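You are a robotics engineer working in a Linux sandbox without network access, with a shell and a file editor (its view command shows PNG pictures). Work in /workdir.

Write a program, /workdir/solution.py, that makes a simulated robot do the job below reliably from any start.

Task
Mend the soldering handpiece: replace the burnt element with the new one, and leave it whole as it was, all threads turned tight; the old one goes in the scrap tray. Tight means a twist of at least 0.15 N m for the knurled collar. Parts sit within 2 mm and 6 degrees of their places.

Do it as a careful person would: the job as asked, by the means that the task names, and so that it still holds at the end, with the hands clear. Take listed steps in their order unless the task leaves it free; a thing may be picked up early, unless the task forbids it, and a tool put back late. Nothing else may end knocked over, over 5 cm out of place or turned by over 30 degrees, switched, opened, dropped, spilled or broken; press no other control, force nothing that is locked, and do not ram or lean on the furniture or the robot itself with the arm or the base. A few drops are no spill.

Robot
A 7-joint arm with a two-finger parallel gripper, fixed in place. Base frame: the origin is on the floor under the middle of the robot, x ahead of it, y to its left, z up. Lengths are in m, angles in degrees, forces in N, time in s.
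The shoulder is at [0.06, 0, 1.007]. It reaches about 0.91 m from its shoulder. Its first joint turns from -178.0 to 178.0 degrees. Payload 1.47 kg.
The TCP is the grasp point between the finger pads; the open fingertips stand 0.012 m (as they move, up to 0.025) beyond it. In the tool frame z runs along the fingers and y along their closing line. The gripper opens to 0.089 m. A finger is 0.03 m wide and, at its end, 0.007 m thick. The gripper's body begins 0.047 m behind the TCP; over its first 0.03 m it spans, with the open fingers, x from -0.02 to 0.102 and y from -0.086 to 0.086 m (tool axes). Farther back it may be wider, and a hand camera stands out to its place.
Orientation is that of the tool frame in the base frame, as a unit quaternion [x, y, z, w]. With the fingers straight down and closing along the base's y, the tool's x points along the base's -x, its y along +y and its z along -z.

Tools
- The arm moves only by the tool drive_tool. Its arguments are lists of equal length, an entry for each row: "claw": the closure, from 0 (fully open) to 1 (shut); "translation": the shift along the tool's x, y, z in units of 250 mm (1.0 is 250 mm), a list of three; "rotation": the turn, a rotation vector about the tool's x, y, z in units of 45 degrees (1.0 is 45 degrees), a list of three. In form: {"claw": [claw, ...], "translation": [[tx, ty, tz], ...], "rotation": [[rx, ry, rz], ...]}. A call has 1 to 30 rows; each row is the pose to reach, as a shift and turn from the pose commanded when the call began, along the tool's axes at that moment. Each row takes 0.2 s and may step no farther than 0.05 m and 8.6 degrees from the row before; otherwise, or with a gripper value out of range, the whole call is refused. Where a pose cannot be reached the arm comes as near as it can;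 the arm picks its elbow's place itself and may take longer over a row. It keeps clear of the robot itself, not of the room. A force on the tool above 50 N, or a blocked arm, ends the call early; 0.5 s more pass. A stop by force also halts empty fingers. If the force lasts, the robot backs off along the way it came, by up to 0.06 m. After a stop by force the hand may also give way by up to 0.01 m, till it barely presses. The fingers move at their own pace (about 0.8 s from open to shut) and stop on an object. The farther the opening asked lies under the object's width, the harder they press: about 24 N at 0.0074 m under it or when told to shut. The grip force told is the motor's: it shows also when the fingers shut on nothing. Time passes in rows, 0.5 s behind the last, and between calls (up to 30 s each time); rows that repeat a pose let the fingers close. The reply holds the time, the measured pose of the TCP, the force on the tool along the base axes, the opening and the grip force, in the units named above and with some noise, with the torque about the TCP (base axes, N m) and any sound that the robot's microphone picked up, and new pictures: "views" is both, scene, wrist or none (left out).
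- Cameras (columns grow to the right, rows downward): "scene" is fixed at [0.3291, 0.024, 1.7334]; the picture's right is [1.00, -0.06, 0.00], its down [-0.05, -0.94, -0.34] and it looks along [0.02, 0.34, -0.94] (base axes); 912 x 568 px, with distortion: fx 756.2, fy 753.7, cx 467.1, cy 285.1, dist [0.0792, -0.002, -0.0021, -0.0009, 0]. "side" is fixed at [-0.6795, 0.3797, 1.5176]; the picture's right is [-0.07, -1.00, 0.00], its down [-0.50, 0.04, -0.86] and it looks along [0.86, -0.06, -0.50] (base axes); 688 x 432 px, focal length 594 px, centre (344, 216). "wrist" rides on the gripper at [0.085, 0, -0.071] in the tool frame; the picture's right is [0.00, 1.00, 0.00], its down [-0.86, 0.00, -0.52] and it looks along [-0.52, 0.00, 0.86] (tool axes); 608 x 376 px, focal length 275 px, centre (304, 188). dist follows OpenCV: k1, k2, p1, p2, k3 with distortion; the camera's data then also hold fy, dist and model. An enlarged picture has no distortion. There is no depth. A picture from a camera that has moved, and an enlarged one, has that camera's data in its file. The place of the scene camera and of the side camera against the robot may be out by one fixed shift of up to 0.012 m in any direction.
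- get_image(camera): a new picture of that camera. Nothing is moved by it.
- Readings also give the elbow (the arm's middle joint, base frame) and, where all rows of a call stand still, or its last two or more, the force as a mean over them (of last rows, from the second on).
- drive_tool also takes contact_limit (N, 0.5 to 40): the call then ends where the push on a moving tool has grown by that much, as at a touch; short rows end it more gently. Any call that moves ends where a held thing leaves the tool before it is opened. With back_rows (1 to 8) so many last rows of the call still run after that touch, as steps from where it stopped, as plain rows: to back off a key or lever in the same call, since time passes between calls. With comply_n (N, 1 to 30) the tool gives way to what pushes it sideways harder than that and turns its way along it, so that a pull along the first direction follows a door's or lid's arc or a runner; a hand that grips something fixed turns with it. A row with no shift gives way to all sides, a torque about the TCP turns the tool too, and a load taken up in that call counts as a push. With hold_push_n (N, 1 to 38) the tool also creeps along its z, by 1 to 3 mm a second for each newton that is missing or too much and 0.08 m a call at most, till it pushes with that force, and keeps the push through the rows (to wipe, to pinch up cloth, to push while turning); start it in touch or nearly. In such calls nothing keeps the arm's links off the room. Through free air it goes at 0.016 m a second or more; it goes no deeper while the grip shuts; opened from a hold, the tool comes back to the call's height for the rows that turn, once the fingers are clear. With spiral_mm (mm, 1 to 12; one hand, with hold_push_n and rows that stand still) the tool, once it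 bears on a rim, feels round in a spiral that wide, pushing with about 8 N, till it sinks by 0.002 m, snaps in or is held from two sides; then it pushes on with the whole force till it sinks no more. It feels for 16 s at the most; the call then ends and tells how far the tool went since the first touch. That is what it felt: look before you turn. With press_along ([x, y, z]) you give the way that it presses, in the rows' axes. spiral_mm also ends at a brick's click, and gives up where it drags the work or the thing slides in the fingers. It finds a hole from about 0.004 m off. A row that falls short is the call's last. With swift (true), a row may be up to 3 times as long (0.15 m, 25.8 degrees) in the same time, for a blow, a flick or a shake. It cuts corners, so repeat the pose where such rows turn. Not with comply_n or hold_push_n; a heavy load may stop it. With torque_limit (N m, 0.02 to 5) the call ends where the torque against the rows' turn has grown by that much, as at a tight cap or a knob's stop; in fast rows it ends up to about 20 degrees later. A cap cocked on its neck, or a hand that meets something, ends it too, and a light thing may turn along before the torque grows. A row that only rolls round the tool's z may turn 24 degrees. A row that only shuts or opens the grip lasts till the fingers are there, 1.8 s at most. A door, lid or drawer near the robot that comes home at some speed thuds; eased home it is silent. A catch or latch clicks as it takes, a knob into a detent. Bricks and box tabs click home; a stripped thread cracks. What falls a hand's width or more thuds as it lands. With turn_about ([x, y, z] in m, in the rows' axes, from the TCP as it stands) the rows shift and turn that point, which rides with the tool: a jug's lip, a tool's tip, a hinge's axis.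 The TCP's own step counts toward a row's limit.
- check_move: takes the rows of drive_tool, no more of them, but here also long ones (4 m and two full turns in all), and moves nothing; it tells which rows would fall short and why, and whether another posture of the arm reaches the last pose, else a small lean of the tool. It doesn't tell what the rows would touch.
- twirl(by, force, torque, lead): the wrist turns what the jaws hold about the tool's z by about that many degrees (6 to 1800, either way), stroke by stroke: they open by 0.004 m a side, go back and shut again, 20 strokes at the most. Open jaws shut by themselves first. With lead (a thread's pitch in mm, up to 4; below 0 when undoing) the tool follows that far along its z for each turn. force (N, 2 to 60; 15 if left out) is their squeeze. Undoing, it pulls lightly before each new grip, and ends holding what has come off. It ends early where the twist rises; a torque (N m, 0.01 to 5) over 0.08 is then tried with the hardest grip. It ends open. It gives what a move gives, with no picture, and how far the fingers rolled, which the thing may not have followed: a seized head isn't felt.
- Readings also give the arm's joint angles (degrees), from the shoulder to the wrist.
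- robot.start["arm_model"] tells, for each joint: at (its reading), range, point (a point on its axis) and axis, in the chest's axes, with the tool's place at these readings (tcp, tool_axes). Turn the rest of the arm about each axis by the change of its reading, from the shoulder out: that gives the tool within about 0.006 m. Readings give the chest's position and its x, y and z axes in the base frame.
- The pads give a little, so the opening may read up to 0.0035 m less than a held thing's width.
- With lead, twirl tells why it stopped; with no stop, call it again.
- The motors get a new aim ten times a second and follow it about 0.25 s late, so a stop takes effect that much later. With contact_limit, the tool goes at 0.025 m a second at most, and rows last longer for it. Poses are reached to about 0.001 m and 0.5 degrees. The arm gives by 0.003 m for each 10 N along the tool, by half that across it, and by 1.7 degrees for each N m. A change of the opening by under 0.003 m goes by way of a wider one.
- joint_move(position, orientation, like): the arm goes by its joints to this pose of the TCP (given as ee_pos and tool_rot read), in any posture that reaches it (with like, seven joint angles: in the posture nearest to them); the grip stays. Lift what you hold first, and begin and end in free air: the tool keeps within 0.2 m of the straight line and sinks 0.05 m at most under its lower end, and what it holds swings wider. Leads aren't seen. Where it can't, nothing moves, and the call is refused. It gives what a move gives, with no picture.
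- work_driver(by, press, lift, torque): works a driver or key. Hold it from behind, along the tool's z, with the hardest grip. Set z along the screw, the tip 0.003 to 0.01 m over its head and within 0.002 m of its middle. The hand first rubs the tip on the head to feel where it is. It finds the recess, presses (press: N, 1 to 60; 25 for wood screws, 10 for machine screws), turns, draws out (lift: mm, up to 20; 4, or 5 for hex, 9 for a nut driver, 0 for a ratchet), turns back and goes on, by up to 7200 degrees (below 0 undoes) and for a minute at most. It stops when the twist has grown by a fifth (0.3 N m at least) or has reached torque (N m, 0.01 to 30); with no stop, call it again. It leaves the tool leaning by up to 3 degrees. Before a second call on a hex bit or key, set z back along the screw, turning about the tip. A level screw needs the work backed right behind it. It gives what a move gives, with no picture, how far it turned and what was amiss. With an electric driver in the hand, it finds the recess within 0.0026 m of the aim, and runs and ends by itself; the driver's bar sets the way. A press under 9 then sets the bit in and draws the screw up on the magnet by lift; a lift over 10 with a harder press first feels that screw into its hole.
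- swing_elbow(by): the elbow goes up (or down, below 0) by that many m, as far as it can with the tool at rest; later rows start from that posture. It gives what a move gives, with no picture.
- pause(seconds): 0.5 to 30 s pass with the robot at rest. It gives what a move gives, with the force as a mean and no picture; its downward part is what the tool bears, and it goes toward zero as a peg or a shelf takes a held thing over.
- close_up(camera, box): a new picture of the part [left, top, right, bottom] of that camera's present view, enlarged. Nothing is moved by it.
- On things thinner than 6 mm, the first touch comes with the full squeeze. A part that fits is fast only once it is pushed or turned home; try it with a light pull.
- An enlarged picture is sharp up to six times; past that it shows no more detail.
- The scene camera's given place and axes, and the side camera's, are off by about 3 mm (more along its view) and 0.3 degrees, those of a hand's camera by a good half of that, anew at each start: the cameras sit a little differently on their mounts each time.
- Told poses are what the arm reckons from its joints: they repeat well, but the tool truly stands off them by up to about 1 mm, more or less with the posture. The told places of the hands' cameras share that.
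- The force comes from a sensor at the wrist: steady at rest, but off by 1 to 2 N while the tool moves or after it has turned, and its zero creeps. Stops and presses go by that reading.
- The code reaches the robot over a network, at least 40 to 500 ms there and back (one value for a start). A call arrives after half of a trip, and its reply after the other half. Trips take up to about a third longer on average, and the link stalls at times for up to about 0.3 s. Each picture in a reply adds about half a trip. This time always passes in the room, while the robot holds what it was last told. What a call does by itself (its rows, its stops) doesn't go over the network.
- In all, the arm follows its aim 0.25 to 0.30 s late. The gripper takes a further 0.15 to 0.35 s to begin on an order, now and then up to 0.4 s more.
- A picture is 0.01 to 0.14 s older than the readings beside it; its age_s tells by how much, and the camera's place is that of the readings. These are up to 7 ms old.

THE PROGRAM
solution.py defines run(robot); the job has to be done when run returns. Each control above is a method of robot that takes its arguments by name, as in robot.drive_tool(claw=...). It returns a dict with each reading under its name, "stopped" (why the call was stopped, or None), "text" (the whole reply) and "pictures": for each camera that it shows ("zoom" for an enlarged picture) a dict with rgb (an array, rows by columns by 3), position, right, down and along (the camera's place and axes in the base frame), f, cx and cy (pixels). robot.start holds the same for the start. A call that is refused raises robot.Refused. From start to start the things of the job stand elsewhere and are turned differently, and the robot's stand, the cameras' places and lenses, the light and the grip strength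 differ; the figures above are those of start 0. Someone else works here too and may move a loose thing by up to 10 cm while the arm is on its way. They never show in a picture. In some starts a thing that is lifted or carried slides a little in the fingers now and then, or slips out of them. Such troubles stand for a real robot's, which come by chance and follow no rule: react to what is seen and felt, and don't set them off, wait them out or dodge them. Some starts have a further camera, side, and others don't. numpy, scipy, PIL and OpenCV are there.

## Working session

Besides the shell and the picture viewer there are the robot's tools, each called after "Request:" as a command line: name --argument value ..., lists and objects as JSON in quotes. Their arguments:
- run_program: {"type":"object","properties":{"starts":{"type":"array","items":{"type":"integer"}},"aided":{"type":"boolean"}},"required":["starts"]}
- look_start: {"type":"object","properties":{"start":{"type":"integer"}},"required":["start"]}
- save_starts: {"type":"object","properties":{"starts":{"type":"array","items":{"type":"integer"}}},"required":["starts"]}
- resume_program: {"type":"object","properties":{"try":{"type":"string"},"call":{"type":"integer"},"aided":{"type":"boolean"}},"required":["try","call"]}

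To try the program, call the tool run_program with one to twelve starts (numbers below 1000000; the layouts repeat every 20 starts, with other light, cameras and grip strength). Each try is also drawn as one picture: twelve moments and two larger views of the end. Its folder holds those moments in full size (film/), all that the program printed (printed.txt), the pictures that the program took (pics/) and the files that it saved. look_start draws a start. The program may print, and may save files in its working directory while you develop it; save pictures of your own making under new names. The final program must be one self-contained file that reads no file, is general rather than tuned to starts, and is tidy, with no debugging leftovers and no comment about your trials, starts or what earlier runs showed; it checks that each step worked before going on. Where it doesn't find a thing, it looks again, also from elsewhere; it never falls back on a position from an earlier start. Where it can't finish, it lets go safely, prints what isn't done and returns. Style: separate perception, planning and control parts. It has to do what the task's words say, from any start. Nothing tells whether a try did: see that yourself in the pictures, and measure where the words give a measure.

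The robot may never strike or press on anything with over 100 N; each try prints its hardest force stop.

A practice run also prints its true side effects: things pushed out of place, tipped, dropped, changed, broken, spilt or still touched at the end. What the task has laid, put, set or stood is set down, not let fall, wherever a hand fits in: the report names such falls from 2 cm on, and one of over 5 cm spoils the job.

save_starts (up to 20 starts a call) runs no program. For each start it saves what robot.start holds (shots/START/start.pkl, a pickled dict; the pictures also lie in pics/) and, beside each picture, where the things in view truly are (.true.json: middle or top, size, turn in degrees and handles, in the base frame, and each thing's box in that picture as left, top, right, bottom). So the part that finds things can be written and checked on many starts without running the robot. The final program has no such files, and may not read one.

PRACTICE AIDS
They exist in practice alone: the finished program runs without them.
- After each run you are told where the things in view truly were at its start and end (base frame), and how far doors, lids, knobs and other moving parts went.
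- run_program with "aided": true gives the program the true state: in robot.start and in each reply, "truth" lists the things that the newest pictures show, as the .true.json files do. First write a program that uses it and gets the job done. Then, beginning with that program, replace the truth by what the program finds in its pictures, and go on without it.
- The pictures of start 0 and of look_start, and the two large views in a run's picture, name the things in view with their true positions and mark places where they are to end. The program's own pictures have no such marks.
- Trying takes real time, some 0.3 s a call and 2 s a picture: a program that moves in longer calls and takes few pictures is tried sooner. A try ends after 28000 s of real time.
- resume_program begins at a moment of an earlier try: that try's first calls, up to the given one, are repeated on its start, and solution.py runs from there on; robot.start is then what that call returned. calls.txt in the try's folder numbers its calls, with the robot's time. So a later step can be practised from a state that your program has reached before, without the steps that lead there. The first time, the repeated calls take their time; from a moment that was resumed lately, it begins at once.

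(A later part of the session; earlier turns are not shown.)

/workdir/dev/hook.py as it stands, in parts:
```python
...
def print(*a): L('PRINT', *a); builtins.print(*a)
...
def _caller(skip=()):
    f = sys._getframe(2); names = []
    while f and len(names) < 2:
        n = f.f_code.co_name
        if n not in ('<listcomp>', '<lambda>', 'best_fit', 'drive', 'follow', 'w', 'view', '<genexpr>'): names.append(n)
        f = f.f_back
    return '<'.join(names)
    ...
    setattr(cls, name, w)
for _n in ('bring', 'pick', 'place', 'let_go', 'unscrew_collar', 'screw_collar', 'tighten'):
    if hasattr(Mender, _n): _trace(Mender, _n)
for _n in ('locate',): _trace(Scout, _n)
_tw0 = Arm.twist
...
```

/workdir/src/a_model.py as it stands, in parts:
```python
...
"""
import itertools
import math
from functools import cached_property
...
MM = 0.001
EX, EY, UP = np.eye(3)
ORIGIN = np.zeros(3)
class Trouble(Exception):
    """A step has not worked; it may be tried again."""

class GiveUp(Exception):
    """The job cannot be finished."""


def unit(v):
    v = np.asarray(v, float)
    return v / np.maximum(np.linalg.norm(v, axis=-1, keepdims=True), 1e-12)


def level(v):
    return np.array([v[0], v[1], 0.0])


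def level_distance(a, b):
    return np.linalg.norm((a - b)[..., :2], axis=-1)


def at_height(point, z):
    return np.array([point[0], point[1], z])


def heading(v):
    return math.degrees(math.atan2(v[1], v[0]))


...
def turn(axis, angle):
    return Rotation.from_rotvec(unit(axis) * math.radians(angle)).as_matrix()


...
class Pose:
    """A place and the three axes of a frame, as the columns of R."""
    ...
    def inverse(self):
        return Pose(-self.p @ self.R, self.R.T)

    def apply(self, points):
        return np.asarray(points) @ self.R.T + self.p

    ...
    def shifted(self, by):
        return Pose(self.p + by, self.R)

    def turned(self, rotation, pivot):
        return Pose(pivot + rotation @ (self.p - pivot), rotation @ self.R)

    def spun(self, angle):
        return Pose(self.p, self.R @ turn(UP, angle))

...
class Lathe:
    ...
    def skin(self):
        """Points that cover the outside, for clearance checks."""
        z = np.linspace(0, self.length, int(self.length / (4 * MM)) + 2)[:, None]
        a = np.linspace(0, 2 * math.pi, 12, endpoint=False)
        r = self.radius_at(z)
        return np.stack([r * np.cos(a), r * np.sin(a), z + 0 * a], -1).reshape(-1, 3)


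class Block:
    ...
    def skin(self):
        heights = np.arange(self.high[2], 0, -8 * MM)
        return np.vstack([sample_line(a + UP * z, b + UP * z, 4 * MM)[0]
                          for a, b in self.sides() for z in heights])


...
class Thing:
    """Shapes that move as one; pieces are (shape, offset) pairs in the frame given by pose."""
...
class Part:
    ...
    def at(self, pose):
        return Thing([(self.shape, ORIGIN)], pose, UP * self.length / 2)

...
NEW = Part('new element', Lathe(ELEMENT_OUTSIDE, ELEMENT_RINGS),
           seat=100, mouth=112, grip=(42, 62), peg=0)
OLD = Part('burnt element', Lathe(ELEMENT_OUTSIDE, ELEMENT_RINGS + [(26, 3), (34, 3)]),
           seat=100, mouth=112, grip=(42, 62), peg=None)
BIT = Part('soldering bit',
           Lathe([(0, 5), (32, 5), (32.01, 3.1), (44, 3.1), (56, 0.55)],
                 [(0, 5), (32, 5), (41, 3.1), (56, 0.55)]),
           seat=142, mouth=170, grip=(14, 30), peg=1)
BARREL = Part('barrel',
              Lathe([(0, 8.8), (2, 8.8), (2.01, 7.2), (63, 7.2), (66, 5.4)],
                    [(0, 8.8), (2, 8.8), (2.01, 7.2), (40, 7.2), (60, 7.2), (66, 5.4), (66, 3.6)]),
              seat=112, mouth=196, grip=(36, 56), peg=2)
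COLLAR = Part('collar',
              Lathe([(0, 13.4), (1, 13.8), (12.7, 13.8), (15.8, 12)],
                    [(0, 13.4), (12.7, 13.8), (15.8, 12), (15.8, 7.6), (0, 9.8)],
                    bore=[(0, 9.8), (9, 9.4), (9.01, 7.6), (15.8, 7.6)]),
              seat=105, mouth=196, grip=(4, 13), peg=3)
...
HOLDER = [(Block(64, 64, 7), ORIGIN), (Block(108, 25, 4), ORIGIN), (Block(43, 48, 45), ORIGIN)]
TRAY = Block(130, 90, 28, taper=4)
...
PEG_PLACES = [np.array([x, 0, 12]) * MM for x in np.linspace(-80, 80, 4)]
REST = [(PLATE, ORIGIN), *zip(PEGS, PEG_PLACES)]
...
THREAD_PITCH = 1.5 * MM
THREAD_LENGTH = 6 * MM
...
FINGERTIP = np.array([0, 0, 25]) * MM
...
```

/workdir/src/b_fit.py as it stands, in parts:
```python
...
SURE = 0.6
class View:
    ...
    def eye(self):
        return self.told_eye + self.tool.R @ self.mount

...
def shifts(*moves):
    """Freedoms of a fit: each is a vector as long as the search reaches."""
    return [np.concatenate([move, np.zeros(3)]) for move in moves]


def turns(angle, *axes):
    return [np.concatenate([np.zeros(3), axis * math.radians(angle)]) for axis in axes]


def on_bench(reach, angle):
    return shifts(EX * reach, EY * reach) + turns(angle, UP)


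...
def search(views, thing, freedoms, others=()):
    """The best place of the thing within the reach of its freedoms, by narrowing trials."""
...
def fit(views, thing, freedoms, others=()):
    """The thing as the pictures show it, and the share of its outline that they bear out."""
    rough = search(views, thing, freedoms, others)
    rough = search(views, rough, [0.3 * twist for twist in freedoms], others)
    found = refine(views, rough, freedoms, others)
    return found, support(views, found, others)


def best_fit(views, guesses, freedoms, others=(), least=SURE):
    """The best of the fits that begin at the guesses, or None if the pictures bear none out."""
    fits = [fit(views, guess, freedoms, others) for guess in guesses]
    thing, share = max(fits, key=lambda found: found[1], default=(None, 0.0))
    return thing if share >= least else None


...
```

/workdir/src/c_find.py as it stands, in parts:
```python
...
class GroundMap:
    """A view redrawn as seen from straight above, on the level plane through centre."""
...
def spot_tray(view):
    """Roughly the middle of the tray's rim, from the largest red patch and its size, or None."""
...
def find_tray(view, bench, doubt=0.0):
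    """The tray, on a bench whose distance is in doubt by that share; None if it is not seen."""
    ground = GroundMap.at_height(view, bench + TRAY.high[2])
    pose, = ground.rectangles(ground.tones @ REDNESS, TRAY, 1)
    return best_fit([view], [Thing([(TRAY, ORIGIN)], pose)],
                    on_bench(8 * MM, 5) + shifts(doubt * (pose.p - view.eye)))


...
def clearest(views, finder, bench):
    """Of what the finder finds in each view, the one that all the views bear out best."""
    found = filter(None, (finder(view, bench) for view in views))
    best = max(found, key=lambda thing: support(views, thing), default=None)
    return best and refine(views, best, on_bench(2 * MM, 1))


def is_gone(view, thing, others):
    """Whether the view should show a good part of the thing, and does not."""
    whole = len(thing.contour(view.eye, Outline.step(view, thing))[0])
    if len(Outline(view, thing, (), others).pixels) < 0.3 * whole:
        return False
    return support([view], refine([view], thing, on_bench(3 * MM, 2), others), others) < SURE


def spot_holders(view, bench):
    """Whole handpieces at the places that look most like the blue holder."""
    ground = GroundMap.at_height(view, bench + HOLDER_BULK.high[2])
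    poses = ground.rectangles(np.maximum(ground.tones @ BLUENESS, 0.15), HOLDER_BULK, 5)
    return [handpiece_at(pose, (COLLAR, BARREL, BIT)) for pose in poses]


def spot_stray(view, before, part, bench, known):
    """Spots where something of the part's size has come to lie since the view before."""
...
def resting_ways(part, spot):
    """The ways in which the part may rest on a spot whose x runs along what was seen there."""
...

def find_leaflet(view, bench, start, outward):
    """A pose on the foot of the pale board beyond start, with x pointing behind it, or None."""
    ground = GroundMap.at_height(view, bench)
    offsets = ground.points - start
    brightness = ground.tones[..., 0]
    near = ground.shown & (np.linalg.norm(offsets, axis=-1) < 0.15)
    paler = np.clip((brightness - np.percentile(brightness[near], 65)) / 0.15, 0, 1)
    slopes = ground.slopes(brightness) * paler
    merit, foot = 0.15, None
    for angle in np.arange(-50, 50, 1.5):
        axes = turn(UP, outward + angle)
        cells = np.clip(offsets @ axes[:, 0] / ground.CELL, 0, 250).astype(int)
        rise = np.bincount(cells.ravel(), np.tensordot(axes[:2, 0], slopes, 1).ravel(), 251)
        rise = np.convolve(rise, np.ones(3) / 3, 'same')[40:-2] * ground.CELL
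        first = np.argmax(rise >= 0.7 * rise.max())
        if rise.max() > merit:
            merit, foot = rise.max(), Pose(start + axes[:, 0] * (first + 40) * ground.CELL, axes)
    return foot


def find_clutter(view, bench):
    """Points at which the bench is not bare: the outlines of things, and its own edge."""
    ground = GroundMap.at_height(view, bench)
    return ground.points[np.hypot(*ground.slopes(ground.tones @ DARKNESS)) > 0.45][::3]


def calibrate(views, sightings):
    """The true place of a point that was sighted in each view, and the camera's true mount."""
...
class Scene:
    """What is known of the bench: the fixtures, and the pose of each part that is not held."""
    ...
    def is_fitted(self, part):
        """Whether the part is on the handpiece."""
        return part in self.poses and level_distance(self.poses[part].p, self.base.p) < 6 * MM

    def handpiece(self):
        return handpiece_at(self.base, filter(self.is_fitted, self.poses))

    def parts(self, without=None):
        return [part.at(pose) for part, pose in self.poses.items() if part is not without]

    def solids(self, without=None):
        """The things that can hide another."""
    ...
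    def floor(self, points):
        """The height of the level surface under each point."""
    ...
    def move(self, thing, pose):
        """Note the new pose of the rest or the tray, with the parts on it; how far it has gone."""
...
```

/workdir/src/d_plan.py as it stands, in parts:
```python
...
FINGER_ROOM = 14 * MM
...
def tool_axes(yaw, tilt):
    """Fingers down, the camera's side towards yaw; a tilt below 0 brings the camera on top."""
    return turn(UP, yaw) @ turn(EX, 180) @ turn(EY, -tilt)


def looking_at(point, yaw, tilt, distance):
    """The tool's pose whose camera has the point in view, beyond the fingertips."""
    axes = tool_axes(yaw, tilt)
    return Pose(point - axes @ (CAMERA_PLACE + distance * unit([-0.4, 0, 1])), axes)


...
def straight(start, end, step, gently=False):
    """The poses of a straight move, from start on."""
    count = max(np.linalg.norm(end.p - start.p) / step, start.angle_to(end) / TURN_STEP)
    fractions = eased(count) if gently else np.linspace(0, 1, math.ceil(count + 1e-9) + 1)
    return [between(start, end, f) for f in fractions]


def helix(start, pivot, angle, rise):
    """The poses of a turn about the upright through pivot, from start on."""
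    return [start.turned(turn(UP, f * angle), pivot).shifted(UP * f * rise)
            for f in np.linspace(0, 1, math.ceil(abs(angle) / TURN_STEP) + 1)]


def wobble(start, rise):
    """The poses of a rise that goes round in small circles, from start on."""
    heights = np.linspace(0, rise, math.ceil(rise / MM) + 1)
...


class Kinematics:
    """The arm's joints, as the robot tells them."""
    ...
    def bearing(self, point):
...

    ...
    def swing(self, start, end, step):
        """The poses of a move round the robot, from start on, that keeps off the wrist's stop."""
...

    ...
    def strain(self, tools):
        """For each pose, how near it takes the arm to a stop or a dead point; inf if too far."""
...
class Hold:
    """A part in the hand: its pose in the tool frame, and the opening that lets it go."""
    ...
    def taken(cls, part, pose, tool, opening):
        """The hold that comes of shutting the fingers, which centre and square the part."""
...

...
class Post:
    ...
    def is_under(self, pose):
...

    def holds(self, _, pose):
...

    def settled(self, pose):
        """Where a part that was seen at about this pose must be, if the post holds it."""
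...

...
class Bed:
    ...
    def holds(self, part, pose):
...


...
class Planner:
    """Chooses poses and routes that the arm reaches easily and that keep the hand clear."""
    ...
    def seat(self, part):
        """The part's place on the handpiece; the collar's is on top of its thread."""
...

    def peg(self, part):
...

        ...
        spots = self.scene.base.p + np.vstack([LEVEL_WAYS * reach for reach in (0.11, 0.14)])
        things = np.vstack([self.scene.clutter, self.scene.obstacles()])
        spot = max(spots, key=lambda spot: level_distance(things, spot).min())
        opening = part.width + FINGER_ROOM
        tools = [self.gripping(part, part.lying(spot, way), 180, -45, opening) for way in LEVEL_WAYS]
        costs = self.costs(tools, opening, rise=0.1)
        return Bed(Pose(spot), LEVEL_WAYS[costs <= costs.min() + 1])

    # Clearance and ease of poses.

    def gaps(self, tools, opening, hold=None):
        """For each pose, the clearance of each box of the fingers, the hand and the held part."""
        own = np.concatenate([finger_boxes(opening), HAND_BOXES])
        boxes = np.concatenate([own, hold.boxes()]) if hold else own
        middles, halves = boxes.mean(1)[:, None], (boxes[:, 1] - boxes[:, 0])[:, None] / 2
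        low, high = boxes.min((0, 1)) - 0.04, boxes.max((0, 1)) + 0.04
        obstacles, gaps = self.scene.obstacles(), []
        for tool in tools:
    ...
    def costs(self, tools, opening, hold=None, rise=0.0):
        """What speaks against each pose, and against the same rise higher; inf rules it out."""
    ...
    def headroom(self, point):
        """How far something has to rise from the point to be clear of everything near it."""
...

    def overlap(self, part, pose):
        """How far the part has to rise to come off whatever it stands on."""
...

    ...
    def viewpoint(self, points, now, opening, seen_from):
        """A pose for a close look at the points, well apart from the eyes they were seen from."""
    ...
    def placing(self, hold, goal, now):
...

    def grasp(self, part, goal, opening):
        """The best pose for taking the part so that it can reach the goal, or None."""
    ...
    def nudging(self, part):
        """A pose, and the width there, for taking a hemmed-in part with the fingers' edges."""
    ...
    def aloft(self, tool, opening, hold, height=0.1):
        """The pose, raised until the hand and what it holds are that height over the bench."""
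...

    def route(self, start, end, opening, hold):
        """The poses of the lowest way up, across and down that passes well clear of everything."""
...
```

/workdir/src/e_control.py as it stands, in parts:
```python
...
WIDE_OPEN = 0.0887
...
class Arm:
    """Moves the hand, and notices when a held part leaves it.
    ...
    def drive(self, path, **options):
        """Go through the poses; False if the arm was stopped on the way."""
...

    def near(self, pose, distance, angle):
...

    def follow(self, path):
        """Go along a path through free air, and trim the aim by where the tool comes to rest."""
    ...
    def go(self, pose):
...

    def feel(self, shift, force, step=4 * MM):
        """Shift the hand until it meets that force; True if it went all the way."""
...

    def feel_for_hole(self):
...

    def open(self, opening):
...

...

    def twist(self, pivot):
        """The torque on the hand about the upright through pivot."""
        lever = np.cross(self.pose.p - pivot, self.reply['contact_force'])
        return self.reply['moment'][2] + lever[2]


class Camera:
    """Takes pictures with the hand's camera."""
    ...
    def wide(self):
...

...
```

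```bash
cd /workdir; python3 - <<'EOF'
p='/workdir/src/b_fit.py'; s=open(p).read()
a=s.index('def best_fit(')
s=s[:a]+'''def best_of(fits, least=SURE):
    """The thing of the best fit, or None if the pictures bear none out."""
    thing, share = max(fits, key=lambda found: found[1])
    return thing if share >= least else None


def best_fit(views, guesses, freedoms, others=(), least=SURE):
    return best_of([fit(views, guess, freedoms, others) for guess in guesses], least)


def free_fit(view, guesses, reach, angle, others):
    """The best fit of a part that may have shifted by reach and tipped by angle from a guess."""
    moves = shifts(EX * reach, EY * reach, UP * 11 * MM)
    return best_of([fit([view], guess, moves + turns(angle, *guess.pose.R.T[:2]), others)
                    for guess in guesses])


def depth_fit(view, thing, first_eye, others):
    """The fit that settles what a look from the first eye has left open."""
    ray = unit(thing.centre - first_eye)
    across = unit(np.cross(ray, thing.centre - view.eye))
    freedoms = shifts(ray * 25 * MM, across * 2 * MM) + turns(12, np.cross(ray, thing.pose.axis))
    return best_fit([view], [thing], freedoms, others)


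def plainest_fit(view, guess, choices, others=()):
    """The fit with the first choice of freedoms that does about as well as any, or None."""
    fits = [fit([view], guess, freedoms, others) for freedoms in choices]
    enough = max(max(share for _, share in fits) - 0.06, SURE)
    return next((thing for thing, share in fits if share >= enough), None)
'''
s=s.replace("np.concatenate([np.zeros(3), axis * math.radians(angle)])","np.concatenate([np.zeros(3), unit(axis) * math.radians(angle)])")
open(p,'w').write(s)
p='/workdir/src/a_model.py'; s=open(p).read()
s=s.replace('''class GiveUp(Exception):
    """The job cannot be finished."""


''','').replace("import itertools\n","import contextlib\nimport itertools\n")
open(p,'w').write(s)
p='/workdir/src/d_plan.py'; s=open(p).read()
s=s.replace('''    # Clearance and ease of poses.
''','''    def posts(self, part, near):
        """The posts that are made for the part, the one nearest to the point first."""
        posts = [self.seat(part)] + ([] if part.peg is None else [self.peg(part)])
        return sorted(posts, key=lambda post: level_distance(post.foot, near))

    # Clearance and ease of poses.
''')
open(p,'w').write(s)
EOF
cat > src/f_job.py <<'EOF'


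# ----------------------------------------------------------------------------------------------
# The job
# ----------------------------------------------------------------------------------------------

ATTEMPTS = 8
TIGHT = 0.15
HOVER = 20 * MM


class Scout:
    """Carries the camera about and keeps the scene up to date."""

    def __init__(self, arm, camera, kinematics):
        self.arm, self.camera, self.kinematics = arm, camera, kinematics
        self.scene = self.planner = None
        self.first_views, self.first_parts = [], []

    def travel(self, tool):
        arm = self.arm
        if tool is not arm.aim:
            arm.follow(self.planner.route(arm.aim, tool, arm.width, arm.hold))

    # The first survey.

    def survey(self):
        """Find the handpiece, the rest with the new element, the tray and the leaflet."""
        self.set_base(self.search_handpiece())
        self.set_base(self.measure_handpiece())
        self.find_surroundings()

    def set_base(self, base):
        self.scene = Scene(base)
        self.planner = Planner(self.kinematics, self.scene)

    def look_down(self, bearing, reach):
        """Point the camera straight down at that reach, from the height where the hand began."""
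        kinematics = self.kinematics
        height = max(kinematics.tool.p[2], kinematics.shoulder[2] + 0.08)
        place = kinematics.pose(bearing, np.clip(reach - 0.11, 0.3, 0.62), height, 0, *ORIGIN).p
        self.arm.follow(kinematics.swing(self.arm.aim, Pose(place, tool_axes(bearing, -30)), 0.04))

    def lookouts(self):
        """The picture from where the hand began, then more from all round there."""
        yield self.camera.first
        ahead = self.kinematics.bearing(self.kinematics.tool.p)
        for aside, reach in itertools.product((0, -30, 30, -70, 70), (0.5, 0.7)):
            self.look_down(ahead + aside, reach)
            yield self.camera.wide()

    def search_handpiece(self):
        """Roughly the handpiece's foot; the red tray leads to the bench and tells its height."""
        for rim in map(spot_tray, self.lookouts()):
            if rim is None:
                continue
            reach = level_distance(rim, self.kinematics.shoulder)
            self.look_down(self.kinematics.bearing(rim), reach + 0.04)
            view = self.camera.wide()
            rim = spot_tray(view)
            tray = None if rim is None else find_tray(view, rim[2] - TRAY.high[2], doubt=0.1)
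            guesses = spot_holders(view, tray.pose.p[2]) if tray else []
            for guess in guesses:
                views = []
                for aside in (-12, 12):
                    self.look_down(self.kinematics.bearing(guess.centre) + aside, reach - 0.04)
                    views.append(self.camera.zoom(guess.skin(), 0.04))
                found = best_fit(views, [guess], shifts(*np.eye(3) * 0.025), least=0.5)
                if found:
                    return found.pose
        raise Trouble('the handpiece was not found')

    def measure_handpiece(self):
        """Sight the handpiece from all round, which also shows how the camera sits on the hand."""
        guess, views, sightings = self.scene.handpiece(), [], []
        outward = self.kinematics.bearing(guess.centre)
        for yaw, tilt in ((0, -20), (75, -15), (125, 25), (-75, -15), (-125, 25)):
            tool = looking_at(guess.centre + UP * 0.03, outward + yaw, tilt, 0.2)
            if not np.isfinite(self.planner.costs([tool], self.arm.width)[0]):
                continue
            self.travel(tool)
            view = self.camera.zoom(guess.skin(), 8 * MM)
            found = best_fit([view], [guess], shifts(*np.eye(3) * 8 * MM))
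            if found:
                views.append(view)
                sightings.append(found.centre)
        if len(views) < 3:
            raise Trouble('the handpiece did not show from close by')
        centre, self.camera.mount = calibrate(views, sightings)
        return guess.pose.shifted(centre - guess.centre)

    def overviews(self):
        """Pictures of the bench from above, always from the same places round the handpiece."""
        outward = self.kinematics.bearing(self.scene.base.p)
        for offset in ((0, 0), (0.03, 0.17), (-0.1, 0.1), (-0.1, -0.1), (0.03, -0.17)):
            middle = self.scene.base.p + turn(UP, outward)[:, :2] @ offset
            tool = looking_at(middle, outward, -25, 0.38)
            if np.isfinite(self.kinematics.strain([tool])[0]):
                self.travel(tool)
                yield self.camera.wide()

    def find_surroundings(self):
        scene, views = self.scene, list(self.overviews())
        outward = self.kinematics.bearing(scene.base.p)
        leaflets = (find_leaflet(view, scene.base.p, outward) for view in views)
        scene.leaflet = next(filter(None, leaflets), None)
        scene.clutter = find_clutter(views[0], scene.bench)
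        holders = [Thing(HOLDER, scene.base.spun(angle)) for angle in range(0, 180, 30)]
        scene.holder = best_fit(views, holders, turns(18, UP), [scene.handpiece()], least=0)
        scene.tray = clearest(views, find_tray, scene.bench)
        plate = clearest(views, find_plate, scene.bench)
        if not scene.tray or not plate:
            raise Trouble('the tray or the rest was not found')
        for angle in (0, 180):
            scene.rest = Thing(REST, plate.pose.spun(angle))
            scene.suspected = [NEW.at(Pose(plate.pose.apply(end))) for end in PEG_PLACES[::3]]
            if self.find_on_post(NEW, self.planner.peg(NEW)):
                self.first_views, self.first_parts, scene.suspected = views, scene.parts(), []
                return
        raise Trouble('the new element was not found')

    # Keeping track of the loose things.

    def misses_something(self):
        """Whether a look from here shows that the rest or the tray is not where it was."""
        scene, view = self.scene, self.camera.wide()
        return any(is_gone(view, thing, scene.solids(thing) + self.held())
                   for thing in (scene.rest, scene.tray))

    def resurvey(self):
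        """Find the rest and the tray anew; True if one of them has been moved."""
        scene, views, moved = self.scene, list(self.overviews()), False
        for thing, finder in ((scene.rest, find_plate), (scene.tray, find_tray)):
            found = clearest(views, finder, scene.bench)
            if found and scene.move(thing, found.pose) > 5 * MM:
                moved = True
        return moved

    def approach(self, plan, height):
        """Go to that height over the pose that plan() gives, planning anew if things have moved."""
        doubtful = True
        for _ in range(ATTEMPTS):
            tool = plan()
            hover = tool.shifted(UP * height)
            self.travel(self.planner.aloft(hover, self.arm.width, self.arm.hold))
            if not (doubtful and self.misses_something()):
                self.arm.feel(hover.p - self.arm.aim.p, force=4)
                return tool
            doubtful = self.resurvey()
        raise Trouble('the things on the bench do not stay put')

    # Finding a part.

    def locate(self, part):
        """Find the part: where it was last known, on one of its posts, or where it has fallen."""
        scene = self.scene
        last = scene.poses.pop(part, None)
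        posts = self.planner.posts(part, (last or scene.base).p)
        scene.suspected = [guess for post in posts for guess in post.guesses(part)]
        loose = last and not posts[0].is_under(last)
        if not (loose and self.find_lying(part, last)
                or any(self.find_on_post(part, post) for post in posts)
                or self.search_bench(part)):
            raise Trouble(f'the {part.name} was not found')
        scene.suspected = []

    def examine(self, part, guesses, reach, angle):
        """Look for the part near the guesses; note it once two looks from different sides agree."""
        points = np.vstack([guess.skin() for guess in guesses])
        others, eyes, first, first_eye = self.scene.solids(part), [], None, None
        while len(eyes) < (4 if first else 2):
            self.travel(self.planner.viewpoint(points, self.arm.aim, self.arm.width, eyes))
            view = self.camera.zoom(points, reach + 4 * MM)
            eyes.append(view.eye)
            second = first and depth_fit(view, first, first_eye, others)
            if second:
                self.scene.poses[part] = second.pose
                return True
            found = free_fit(view, guesses, reach, angle, others)
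            if found:
                first, first_eye = found, view.eye
        return False

    def find_on_post(self, part, post):
        if not self.examine(part, post.guesses(part), 4 * MM, 6):
            return False
        if post.holds(part, self.scene.poses[part]):
            self.scene.poses[part] = post.settled(self.scene.poses[part])
        return True

    def find_lying(self, part, pose):
        return self.examine(part, [part.at(pose)], 18 * MM, 20)

    def search_bench(self, part):
        """Look over the bench for what has changed since the first survey."""
        scene = self.scene
        self.arm.open(WIDE_OPEN)
        for before, view in zip(self.first_views, self.overviews()):
            likely = []
            for spot in spot_stray(view, before, part, scene.bench, self.first_parts + scene.parts()):
                guesses = resting_ways(part, Pose(at_height(spot.p, scene.floor(spot.p)), spot.R))
                zoom = self.camera.zoom(guesses[0].skin(), 25 * MM)
                likely.append(free_fit(zoom, guesses, 18 * MM, 20, scene.solids()))
            if any(self.find_lying(part, thing.pose) for thing in filter(None, likely)):
                return True
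        return False

    # Last looks before the fingers or a part touch something.

    def held(self):
        hold = self.arm.hold
        return [hold.part.at(self.arm.pose @ hold.pose)] if hold else []

    def sight_part(self, part):
        """Note the part's pose as seen from just above it."""
        guess = part.at(self.scene.poses[part])
        view = self.camera.zoom(guess.skin(), 6 * MM)
        moves = shifts(EX * 4 * MM, EY * 4 * MM)
        choices = [moves, moves + turns(5, *guess.pose.R.T[:2])]
        found = plainest_fit(view, guess, choices, self.scene.solids(part))
        if not found:
            raise Trouble(f'the {part.name} is not where it was')
        self.scene.poses[part] = found.pose

    def sight_hold(self):
        """See whether the held part has slid or swivelled between the fingers."""
        hold, tool = self.arm.hold, self.arm.pose
        guess = Thing([(hold.part.shape, ORIGIN)], tool @ hold.pose, UP * hold.part.grip.mean())
        view = self.camera.zoom(guess.skin(), 14 * MM)
        x, y, z = guess.pose.R.T
        slide = shifts(y * MM, z * 12 * MM)
        choices = [slide, slide + turns(6, y),
                   shifts(x * 8 * MM, y * MM, z * 25 * MM) + turns(20, y)]
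        found = plainest_fit(view, guess, choices)
        if found:
            hold.pose = tool.inverse() @ found.pose

    def sight_peg(self, part):
        """The foot of the part's peg as seen from just above it, or None."""
        scene = self.scene
        views = [self.camera.wide(), self.camera.zoom(self.planner.peg(part).foot[None], 35 * MM)]
        others = scene.solids(scene.rest) + self.held()
        found = best_fit(views, [scene.rest], on_bench(4 * MM, 2), others, least=0.5)
        if not found:
            return None
        scene.move(scene.rest, found.pose)
        return self.planner.peg(part).foot

    def sight_handpiece(self):
        """The handpiece's foot as seen from just above it."""
        guess = self.scene.handpiece()
        view = self.camera.zoom(guess.skin(), 4 * MM)
        found = best_fit([view], [guess], shifts(EX * 2 * MM, EY * 2 * MM), self.held())
        return (found or guess).pose.p

    def bit_came_along(self):
        """Whether the element shows bare under the lifted barrel."""
        bit, element = (part.at(Pose(self.planner.seat(part).foot)) for part in (BIT, NEW))
        view = self.camera.zoom(bit.skin(), 15 * MM)
        freedoms = shifts(EX * 2 * MM, EY * 2 * MM)
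        return (fit([view], element, freedoms, self.held())[1]
                > fit([view], bit, freedoms, self.held())[1])


class Mender:
    """The steps of the job."""

    def __init__(self, robot):
        self.arm = Arm(robot)
        self.scout = Scout(self.arm, Camera(robot, self.arm), Kinematics(robot.start))

    @property
    def scene(self):
        return self.scout.scene

    @property
    def planner(self):
        return self.scout.planner

    def steps(self):
        """The job, as (words, action, the part that it concerns)."""
        return [('find the things', lambda _: self.scout.survey(), None),
                ('take the collar off', self.park, COLLAR),
                ('take the barrel off', self.park, BARREL),
                ('take the bit off', self.park, BIT),
                ('lay the burnt element in the scrap tray', self.discard, OLD),
                ('put the new element in', self.fit_on, NEW),
                ('push the new element home', self.push_home, NEW),
                ('put the bit on', self.fit_on, BIT),
                ('put the barrel on', self.fit_on, BARREL),
                ('screw the collar tight', self.screw_on, COLLAR),
                ('check the scrap tray', self.check_scrap, OLD)]

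    def mend(self):
        steps = self.steps()
        while steps and self.persist(*steps[0][1:]):
            steps.pop(0)
        if steps:
            print(f"Not done: {'; '.join(words for words, _, _ in steps)}.")
        else:
            print('The handpiece is mended.')
        self.free_hand()

    def persist(self, action, part):
        """Do the action; after trouble, free the hand, see how things stand and try again."""
        for attempt in range(ATTEMPTS):
            try:
                if attempt and part:
                    self.scout.resurvey()
                    self.scout.locate(part)
                action(part)
                return True
            except Trouble as trouble:
                print(f'Trouble: {trouble}.')
                self.free_hand()
        return False

    def park(self, part):
        self.bring(part, self.planner.peg)

    def discard(self, part):
        self.bring(part, self.planner.scrap)

    def fit_on(self, part):
        self.bring(part, self.planner.seat)

    def push_home(self, part):
        """Push the part in until it withstands a light pull."""
        arm = self.arm
        self.fit_on(part)
        self.take(part, self.planner.seat, part.width + FINGER_ROOM)
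        arm.feel(-UP * 10 * MM, force=10, step=MM)
        arm.grip(arm.release())
        fast = not arm.feel(UP * 3 * MM, force=1.5, step=0.3 * MM)
        arm.feel(-UP * 10 * MM, force=10, step=MM)
        arm.release()
        self.rise()
        if not fast:
            raise Trouble(f'the {part.name} gave way to a light pull')

    def screw_on(self, part):
        self.fit_on(part)
        self.screw_collar()
        self.scout.locate(part)
        if self.scene.poses[part].p[2] > self.scene.bench + part.seat + 3 * MM:
            self.unscrew_collar()
            self.lift(part)
            self.place(part, self.planner.seat)
            raise Trouble('the collar got tight before it was down')

    def check_scrap(self, part):
        self.scout.resurvey()
        self.scout.locate(part)
        self.discard(part)

    # Moving a part.

    def bring(self, part, site):
        """Move the part until it is seen at the site, by way of the bench if it lies badly."""
        for _ in range(5):
            if site(part).holds(part, self.scene.poses[part]):
                return
            transfer = self.planner.transfer(part, site)
            if not transfer:
                self.nudge(part)
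            else:
                if part is COLLAR and self.scene.is_fitted(part):
                    self.unscrew_collar()
                else:
                    self.take(part, *transfer)
                self.lift(part)
                self.place(part, transfer[0])
            self.scout.locate(part)
        raise Trouble(f'the {part.name} does not get to its place')

    def take(self, part, site, opening):
        def plan():
            tool = self.planner.grasp(part, site(part), opening)
            if not tool:
                raise Trouble(f'there is no room to take the {part.name}')
            return tool

        self.arm.open(opening)
        self.reach_for(part, plan)
        self.arm.grip(Hold.taken(part, self.scene.poses[part], self.arm.pose, opening))

    def nudge(self, part):
        """Draw a part away from what it lies against."""
        arm = self.arm
        width = self.planner.nudging(part)[1]
        arm.open(width + FINGER_ROOM / 2)
        self.reach_for(part, lambda: self.planner.nudging(part)[0])
        arm.open(width - 4 * MM)
        arm.feel(unit(level(arm.aim.p - part.at(self.scene.poses[part]).centre)) * 0.025, force=3)
        arm.open(width + FINGER_ROOM / 2)
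        self.rise()

    def reach_for(self, part, plan):
        """Bring the open fingers round the part, at the pose that plan() gives."""
        poses, grip = self.scene.poses, UP * part.grip.mean()
        tool = self.scout.approach(plan, self.planner.headroom(poses[part].apply(UP * part.grip[0])))
        planned = poses[part].apply(grip)
        self.scout.sight_part(part)
        self.reach_down(tool.shifted(level(poses[part].apply(grip) - planned)))

    def reach_down(self, tool):
        arm = self.arm
        arm.go(Pose(at_height(tool.p, arm.aim.p[2]), tool.R))
        arm.feel(tool.p - arm.aim.p, force=4)
        if not arm.near(tool, 3 * MM, 3):
            raise Trouble('the fingers met something on their way down')

    def lift(self, part):
        """Raise the gripped part off what it stands on, a short stretch at a time."""
        arm, start = self.arm, self.arm.aim
        over_bit = part is BARREL and self.scene.is_fitted(part)
        pose = self.scene.poses.pop(part)
        rise = self.planner.overlap(part, pose)
        path = wobble(start, rise) if over_bit else straight(start, start.shifted(UP * rise), 4 * MM)
        for first in range(0, len(path), 7):
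            if not arm.drive(path[first:first + 7], contact_limit=20):
                self.scene.poses[part] = pose
                raise Trouble(f'the {part.name} does not come off')
        if over_bit and self.scout.bit_came_along():
            self.insert(start, rise)
            self.scene.poses[part] = pose
            raise Trouble('the bit came along in the barrel')

    def place(self, part, site):
        """Carry the held part to the site, set it down there and let go."""
        arm, hold = self.arm, self.arm.hold
        for _ in range(4):
            self.scout.sight_hold()
            tool = self.scout.approach(lambda: self.planner.placing(hold, site(part), arm.aim),
                                       site(part).entry + HOVER)
            if self.lower(part, site, tool @ hold.pose):
                self.scene.poses[part] = arm.pose @ arm.release().pose
                self.rise()
                return
            self.scout.resurvey()
        raise Trouble(f'the {part.name} does not go on')

    def lower(self, part, site, aimed):
        """Lower the held part to the pose aimed at, as the last looks correct it; True if there."""
        if isinstance(site(part), Bed):
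            self.arm.feel(aimed.p - (self.arm.aim @ self.arm.hold.pose).p, force=2, step=2 * MM)
            return True
        self.scout.sight_hold()
        on_peg = site == self.planner.peg
        foot = self.scout.sight_peg(part) if on_peg else self.scout.sight_handpiece()
        if foot is None:
            return False
        tool = Pose(at_height(foot, aimed.p[2]), aimed.R) @ self.arm.hold.pose.inverse()
        return self.insert(tool, site(part).entry)

    def insert(self, tool, entry):
        """Lower the held part onto its post, feeling round if it catches; True if it went on."""
        arm = self.arm
        arm.go(tool.shifted(UP * (entry + 6 * MM)))
        for _ in range(3):
            arm.feel(UP * (tool.p[2] - arm.aim.p[2] - 4 * MM), force=3, step=2 * MM)
            if arm.pose.p[2] < tool.p[2] + 3.5 * MM:
                return True
            arm.feel_for_hole()
        arm.feel(UP * (tool.p[2] + entry + HOVER - arm.aim.p[2]), force=20)
        return False

    def rise(self, more=0.0):
        """Draw the open fingers up, clear of what stands under them."""
        arm = self.arm
        arm.go(arm.aim.shifted(UP * max(self.planner.headroom(arm.aim.apply(FINGERTIP)), more)))

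    def free_hand(self):
        """Set down whatever is between the fingers, and raise the hand over everything."""
        arm = self.arm
        if not self.scene:
            return
        with contextlib.suppress(Trouble):
            if arm.hold and arm.hold.part not in self.scene.poses:
                self.place(arm.hold.part, self.planner.spare)
        with contextlib.suppress(Trouble):
            arm.hold = None
            if arm.opening == 0 and arm.width > 2 * MM:
                arm.feel(UP * (self.scene.bench - arm.aim.p[2]), force=3)
            arm.open(arm.width + FINGER_ROOM / 2)
            self.rise(self.scene.bench + 0.3 - arm.aim.p[2])

    # The collar's thread.

    def reach_collar(self, turned_back):
        """Bring the fingers round the collar; the pose there, a stroke's angle, and the hold."""
        opening = COLLAR.width + FINGER_ROOM
        pose = self.scene.poses[COLLAR]
        tool, sweep = self.planner.stroke(opening)
        tool = tool.turned(turn(UP, sweep * turned_back), self.scene.base.p)
        self.arm.open(opening)
        self.scout.approach(lambda: tool, self.planner.headroom(pose.p))
        self.reach_down(tool)
        return tool, sweep, Hold.taken(COLLAR, pose, tool, opening)

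    def unscrew_collar(self):
        """Undo the collar stroke by stroke until it follows a light pull."""
        arm, pivot = self.arm, self.scene.base.p
        tool, sweep, hold = self.reach_collar(turned_back=False)
        lead = THREAD_PITCH * sweep / 360
        for _ in range(math.ceil(1.7 * THREAD_LENGTH / lead)):
            stroke = helix(tool, pivot, sweep, lead)
            arm.grip(hold)
            if not arm.drive(stroke):
                raise Trouble('the collar does not turn')
            if self.follows_pull():
                return
            arm.release()
            arm.follow(helix(stroke[-1], pivot, -sweep, 0))
            tool = tool.shifted(UP * lead)
        raise Trouble('the collar does not come off its thread')

    def follows_pull(self):
        arm = self.arm
        start = arm.pose.p[2]
        for pull in (2.5 * MM, 5 * MM):
            arm.drive([arm.aim.shifted(UP * 2.5 * MM)] * 2)
            if arm.pose.p[2] - start < 0.7 * pull:
                return False
        return True

    def screw_collar(self):
        """Run the collar down its thread stroke by stroke, and turn it tight."""
        arm, pivot = self.arm, self.scene.base.p
        tool, sweep, hold = self.reach_collar(turned_back=True)
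        lead = THREAD_PITCH * sweep / 360
        lowest = tool.p[2] - (self.scene.poses[COLLAR].p[2] - self.scene.bench - COLLAR.seat)
        for _ in range(math.ceil(1.7 * THREAD_LENGTH / lead)):
            arm.grip(hold)
            stopped = not arm.drive(helix(tool, pivot, -sweep, -lead - 0.5 * MM), torque_limit=0.2)
            twist = self.tighten() if stopped else 0.0
            arm.release()
            if stopped and twist - arm.twist(pivot) > 1.4 * TIGHT:
                self.rise()
                return
            tool = Pose(at_height(tool.p, max(tool.p[2] - lead, lowest)), tool.R)
            back = (heading(tool.R[:, 1]) - heading(arm.aim.R[:, 1]) + 30) % 360 - 30
            arm.follow(helix(tool, pivot, -back, 0)[::-1])
        raise Trouble('the collar does not get tight')

    def tighten(self):
        """Turn on in small steps until the twist is well over the measure; the twist reached."""
        arm, pivot = self.arm, self.scene.base.p
        twists = [0.0]
        for _ in range(16):
            arm.drive(helix(arm.aim, pivot, -2, 0))
            twists.append(arm.twist(pivot))
            if min(twists[-2:]) > 1.7 * TIGHT:
                break
        return min(twists[-2:])


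def run(robot):
    Mender(robot).mend()
EOF
python3 - <<'EOF'
p='/workdir/src/e_control.py'; s=open(p).read()
s=s.replace('''    def twist(self, pivot):''','''    def release(self):
        """Open the fingers just enough; the hold that they had."""
        hold = self.hold
        self.open(hold.opening)
        return hold

    def twist(self, pivot):''')
open(p,'w').write(s)
p='/workdir/src/c_find.py'; s=open(p).read()
s=s.replace("def find_leaflet(view, bench, start, outward):","def find_leaflet(view, start, outward):").replace('''    ground = GroundMap.at_height(view, bench)
    offsets = ground.points - start''','''    ground = GroundMap(view, start)
    offsets = ground.points - start''')
open(p,'w').write(s)
p='/workdir/dev/hook.py'; s=open(p).read()
s=s.replace("('bring', 'pick', 'place', 'let_go', 'unscrew_collar', 'screw_collar', 'tighten')","('bring', 'take', 'nudge', 'lift', 'place', 'free_hand', 'unscrew_collar', 'screw_collar', 'tighten', 'push_home')").replace("for _n in ('locate',)","for _n in ('locate', 'resurvey', 'search_bench')")
s=s.replace("'best_fit', 'drive', 'follow',","'best_fit', 'plainest_fit', 'send', 'drive', 'follow',")
open(p,'w').write(s)
EOF
bash dev/build.sh dev/hook.py; python3 -m pyflakes solution.py 2>&1 | head
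```

```text
1982 solution.py
python3.13: No module named pyflakes
```

Request:
run_program --starts '[0,23]' --aided true

```text
start 0: the program ran to its end; ended at 1065 s after 449 calls; force stops 0; side effects: none; picture: runs/014_start0/film.png
truly, at the start (base frame, m): copper soldering bit middle [0.428, 0.371, 0.91], turned -45.0 degrees; steel barrel middle [0.428, 0.371, 0.885], turned -45.0 degrees; new element middle [0.232, 0.402, 0.787], turned -52.0 degrees; knurled collar middle [0.428, 0.371, 0.853], turned -45.0 degrees; scrap top [0.523, 0.28, 0.744], turned -14.0 degrees; black peg rest middle [0.295, 0.451, 0.756], turned -52.0 degrees
truly, at the end (base frame, m): copper soldering bit middle [0.428, 0.372, 0.91], turned 3.0 degrees; steel barrel middle [0.428, 0.372, 0.885], turned -50.0 degrees; new element middle [0.428, 0.371, 0.875], turned -72.0 degrees; knurled collar middle [0.428, 0.371, 0.853], turned 43.0 degrees; burnt element middle [0.521, 0.282, 0.748], turned 90.0 degrees; scrap top [0.523, 0.28, 0.744], turned -14.0 degrees; scrap tray middle [0.523, 0.28, 0.754], turned -14.0 degrees; leaflet middle [0.636, 0.479, 0.873], turned -46.0 degrees; repaired tuner middle [0.72, 0.164, 0.749], turned -50.0 degrees; remote control middle [0.608, 0.049, 0.748], turned -41.0 degrees; black peg rest middle [0.289, 0.454, 0.756], turned -52.0 degrees; white return box inner wall middle [0.732, 0.031, 0.741], turned to -0.0 degrees (shut 90.0, open 0.0)
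truly, parts that move: white return box inner wall turns from 90 (shut) to 0 (open) degrees: -0 at the start, -0 to -0 on the way, -0 at the end; white return box wall top turns from 90 (shut) to 0 (open) degrees: -0 at the start, -0 to -0 on the way, -0 at the end; white return box front wall turns from 90 (shut) to 0 (open) degrees: -0 at the start, -0 to -0 on the way, -0 at the end; white return box left front ear turns from 90 (shut) to 0 (open) degrees: -0 at the start, -0 to -0 on the way, -0 at the end; white return box right front ear turns from 90 (shut) to 0 (open) degrees: -0 at the start, -0 to -0 on the way, -0 at the end
The handpiece is mended.

start 23: the program ran to its end; ended at 1010 s after 427 calls; force stops 0; side effects: none; picture: runs/014_start23/film.png
truly, at the start (base frame, m): copper soldering bit middle [0.463, 0.548, 0.91], turned -45.0 degrees; steel barrel middle [0.463, 0.548, 0.885], turned -45.0 degrees; new element middle [0.347, 0.479, 0.787], turned -11.0 degrees; knurled collar middle [0.463, 0.548, 0.853], turned -45.0 degrees; scrap top [0.567, 0.481, 0.744], turned -55.0 degrees; black peg rest middle [0.362, 0.558, 0.756], turned -11.0 degrees; scrap tray middle [0.567, 0.481, 0.754], turned -55.0 degrees; remote control middle [0.643, 0.226, 0.748], turned -41.0 degrees
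truly, at the end (base frame, m): copper soldering bit middle [0.463, 0.548, 0.91], turned -26.0 degrees; steel barrel middle [0.463, 0.548, 0.885], turned -52.0 degrees; new element middle [0.463, 0.548, 0.875], turned -20.0 degrees; knurled collar middle [0.463, 0.548, 0.853], turned 123.0 degrees; burnt element middle [0.567, 0.48, 0.748], turned 127.0 degrees; scrap top [0.567, 0.481, 0.744], turned -55.0 degrees; scrap tray middle [0.567, 0.481, 0.754], turned -55.0 degrees; repaired tuner middle [0.755, 0.34, 0.749], turned -50.0 degrees; leaflet middle [0.628, 0.725, 0.873], turned -46.0 degrees; remote control middle [0.643, 0.226, 0.748], turned -41.0 degrees; black peg rest middle [0.363, 0.558, 0.756], turned -11.0 degrees; white return box inner wall middle [0.768, 0.208, 0.741], turned to -0.0 degrees (shut 90.0, open 0.0); white return box wall top middle [0.789, 0.187, 0.741], turned to -0.0 degrees (shut 90.0, open 0.0)
truly, parts that move: white return box inner wall turns from 90 (shut) to 0 (open) degrees: -0 at the start, -0 to -0 on the way, -0 at the end; white return box wall top turns from 90 (shut) to 0 (open) degrees: -0 at the start, -0 to -0 on the way, -0 at the end; white return box front wall turns from 90 (shut) to 0 (open) degrees: -0 at the start, -0 to -0 on the way, -0 at the end; white return box left front ear turns from 90 (shut) to 0 (open) degrees: -0 at the start, -0 to -0 on the way, -0 at the end; white return box right front ear turns from 90 (shut) to 0 (open) degrees: -0 at the start, -0 to -0 on the way, -0 at the end
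Trouble: there is no room for the hand.
The handpiece is mended.
```

```bash
cd /workdir; cat > dev/dig.py <<'EOF'
# dig.py RUNPREFIX : one-line digest per step
import sys,glob,re
for run in sorted(glob.glob('/workdir/runs/'+sys.argv[1]+'*')):
    out=[];last=None
    for l in open(run+'/log.txt'):
        m=re.match(r'\[(\d+) (\d+)s\] (.*)',l)
        if not m:
            if l.strip(): out.append('\n   '+l.rstrip())
            continue
        c,t,x=m.groups()
        if x.startswith('>>'):
            w=x.split()
            if w[1] in('bring',): out.append('\n  @%s %s:'%(c,' '.join(w[2:])))
            elif w[1] in('resurvey','search_bench','nudge','free_hand','push_home','screw_collar'): out.append('%s@%s'%(w[1].upper(),c))
            elif w[-1]=='spare': out.append('SPARE')
        elif x.startswith('PRINT'): out.append('\n  !! @%s %s'%(c,x[6:]))
        elif x.startswith('FIT'):
            k=re.match(r'FIT#(\d+) (\S+) (.*?) (\[[\d, ]*\]) share (\S+)',x); n,who,name,v,sh=k.groups(); who=who.split('<')[0]
            if who in('find_tray','find_plate','find_surroundings'): continue
            key=(who,v,name); tag={'free_fit':'f','depth_fit':'d','sight_part':'P','sight_hold':'H','sight_peg':'G','sight_handpiece':'S','bit_came_along':'B','search_handpiece':'s','measure_handpiece':'m'}.get(who,who)
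            sh=int(float(sh)*100+.5)
            if last and last[0]==key: sh=max(sh,last[1]); out.pop()
            out.append('%s%d'%(tag,sh)); last=(key,sh); continue
        elif x.startswith('twist'): out.append('t'+x[6:-1].lstrip('0'))
        elif x.startswith('cpu'): out.append('%ss cpu%d'%(t,float(x[4:])))
        else:
            if 'feel_for_hole' in x: out.append('SPIRAL@'+c)
            h=re.search(r'heard: (\w+)',x)
            if h: out.append('<%s>'%h.group(1))
            if 'fell short' in x or 'falls short' in x: out.append('SHORT@'+c)
        last=None
    print(run.split('/')[-1],' '.join(out))
EOF
cat > dev/lg.sh <<'EOF'
#!/bin/bash
# lg.sh RUN from to
awk -F'[][ ]' -v a=$2 -v b=$3 '($2>=a && $2<=b)' /workdir/runs/$1*/log.txt | sed "${Q:-s/ q \[[^]]*\]//}; s/the force on the tool changed by as much as was asked.*/touch/; s/; the commanded.*//; s/  */ /g" | cut -c1-${W:-200}
EOF
chmod +x dev/lg.sh; python3 dev/dig.py 014
```

```text
014_start0 s0 s80 m92 m94 m80 m96 m82 f95 d95 
  @36 collar peg: H95 H94 G71 f95 d90 
  @114 barrel peg: P92 B55 B72 H93 H86 G86 f92 d91 
  @152 soldering bit peg: P97 H86 H90 G88 SPIRAL@172 f92 d94 RESURVEY@181 P97 H94 H90 G91 SPIRAL@210 f95 d91 
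  @216 burnt element scrap: P90 <pop> H93 f91 d81 
  @237 new element seat: P93 H95 H95 S79 <snap> f99 d93 PUSH_HOME@260 
  @260 new element seat: P94 
  @275 soldering bit seat: P95 H88 H90 S71 f95 d95 
  @298 barrel seat: P97 H86 H89 S66 f84 d81 
  @322 collar seat: P100 H92 H92 S61 f94 d68 SCREW_COLLAR@345 t-0.00 t-0.01 t-0.00 t.00 t.02 t.00 t.01 t-0.01 t.02 t-0.00 t.01 t-0.01 t.02 t.01 t-0.00 t.02 t-0.01 t.31 t.36 t-0.01 f82 d61 RESURVEY@433 f84 d83 
  @447 burnt element scrap: 
  !! @447 The handpiece is mended. FREE_HAND@447 1065s cpu78
014_start23 s0 s82 m92 m88 m81 m96 m83 f95 d98 
  @36 collar peg: H94 H90 G93 f92 d87 
  @120 barrel peg: P94 B53 B93 H91 H92 G93 f92 d98 
  @158 soldering bit peg: P97 H82 H93 G96 SPIRAL@178 f95 d91 
  @184 burnt element scrap: P90 <pop> H77 f84 d86 
  @206 new element seat: P94 H91 H92 S78 SPIRAL@225 <snap> f96 d97 PUSH_HOME@231 
  @231 new element seat: P92 
  @246 soldering bit seat: P98 H91 H90 S82 f97 d90 
  @269 barrel seat: P96 H89 H89 S76 f93 d81 
  @293 collar seat: P100 H92 
  !! @303 Trouble: there is no room for the hand. FREE_HAND@303 SPARE H92 RESURVEY@307 f59 f35 f99 d91 
  @326 collar seat: P100 H90 H94 S70 SPIRAL@345 f94 d78 SCREW_COLLAR@351 t.40 t.35 t.02 f95 d75 RESURVEY@411 f89 d85 
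  @425 burnt element scrap: 
  !! @425 The handpiece is mended. FREE_HAND@425 1010s cpu87
```

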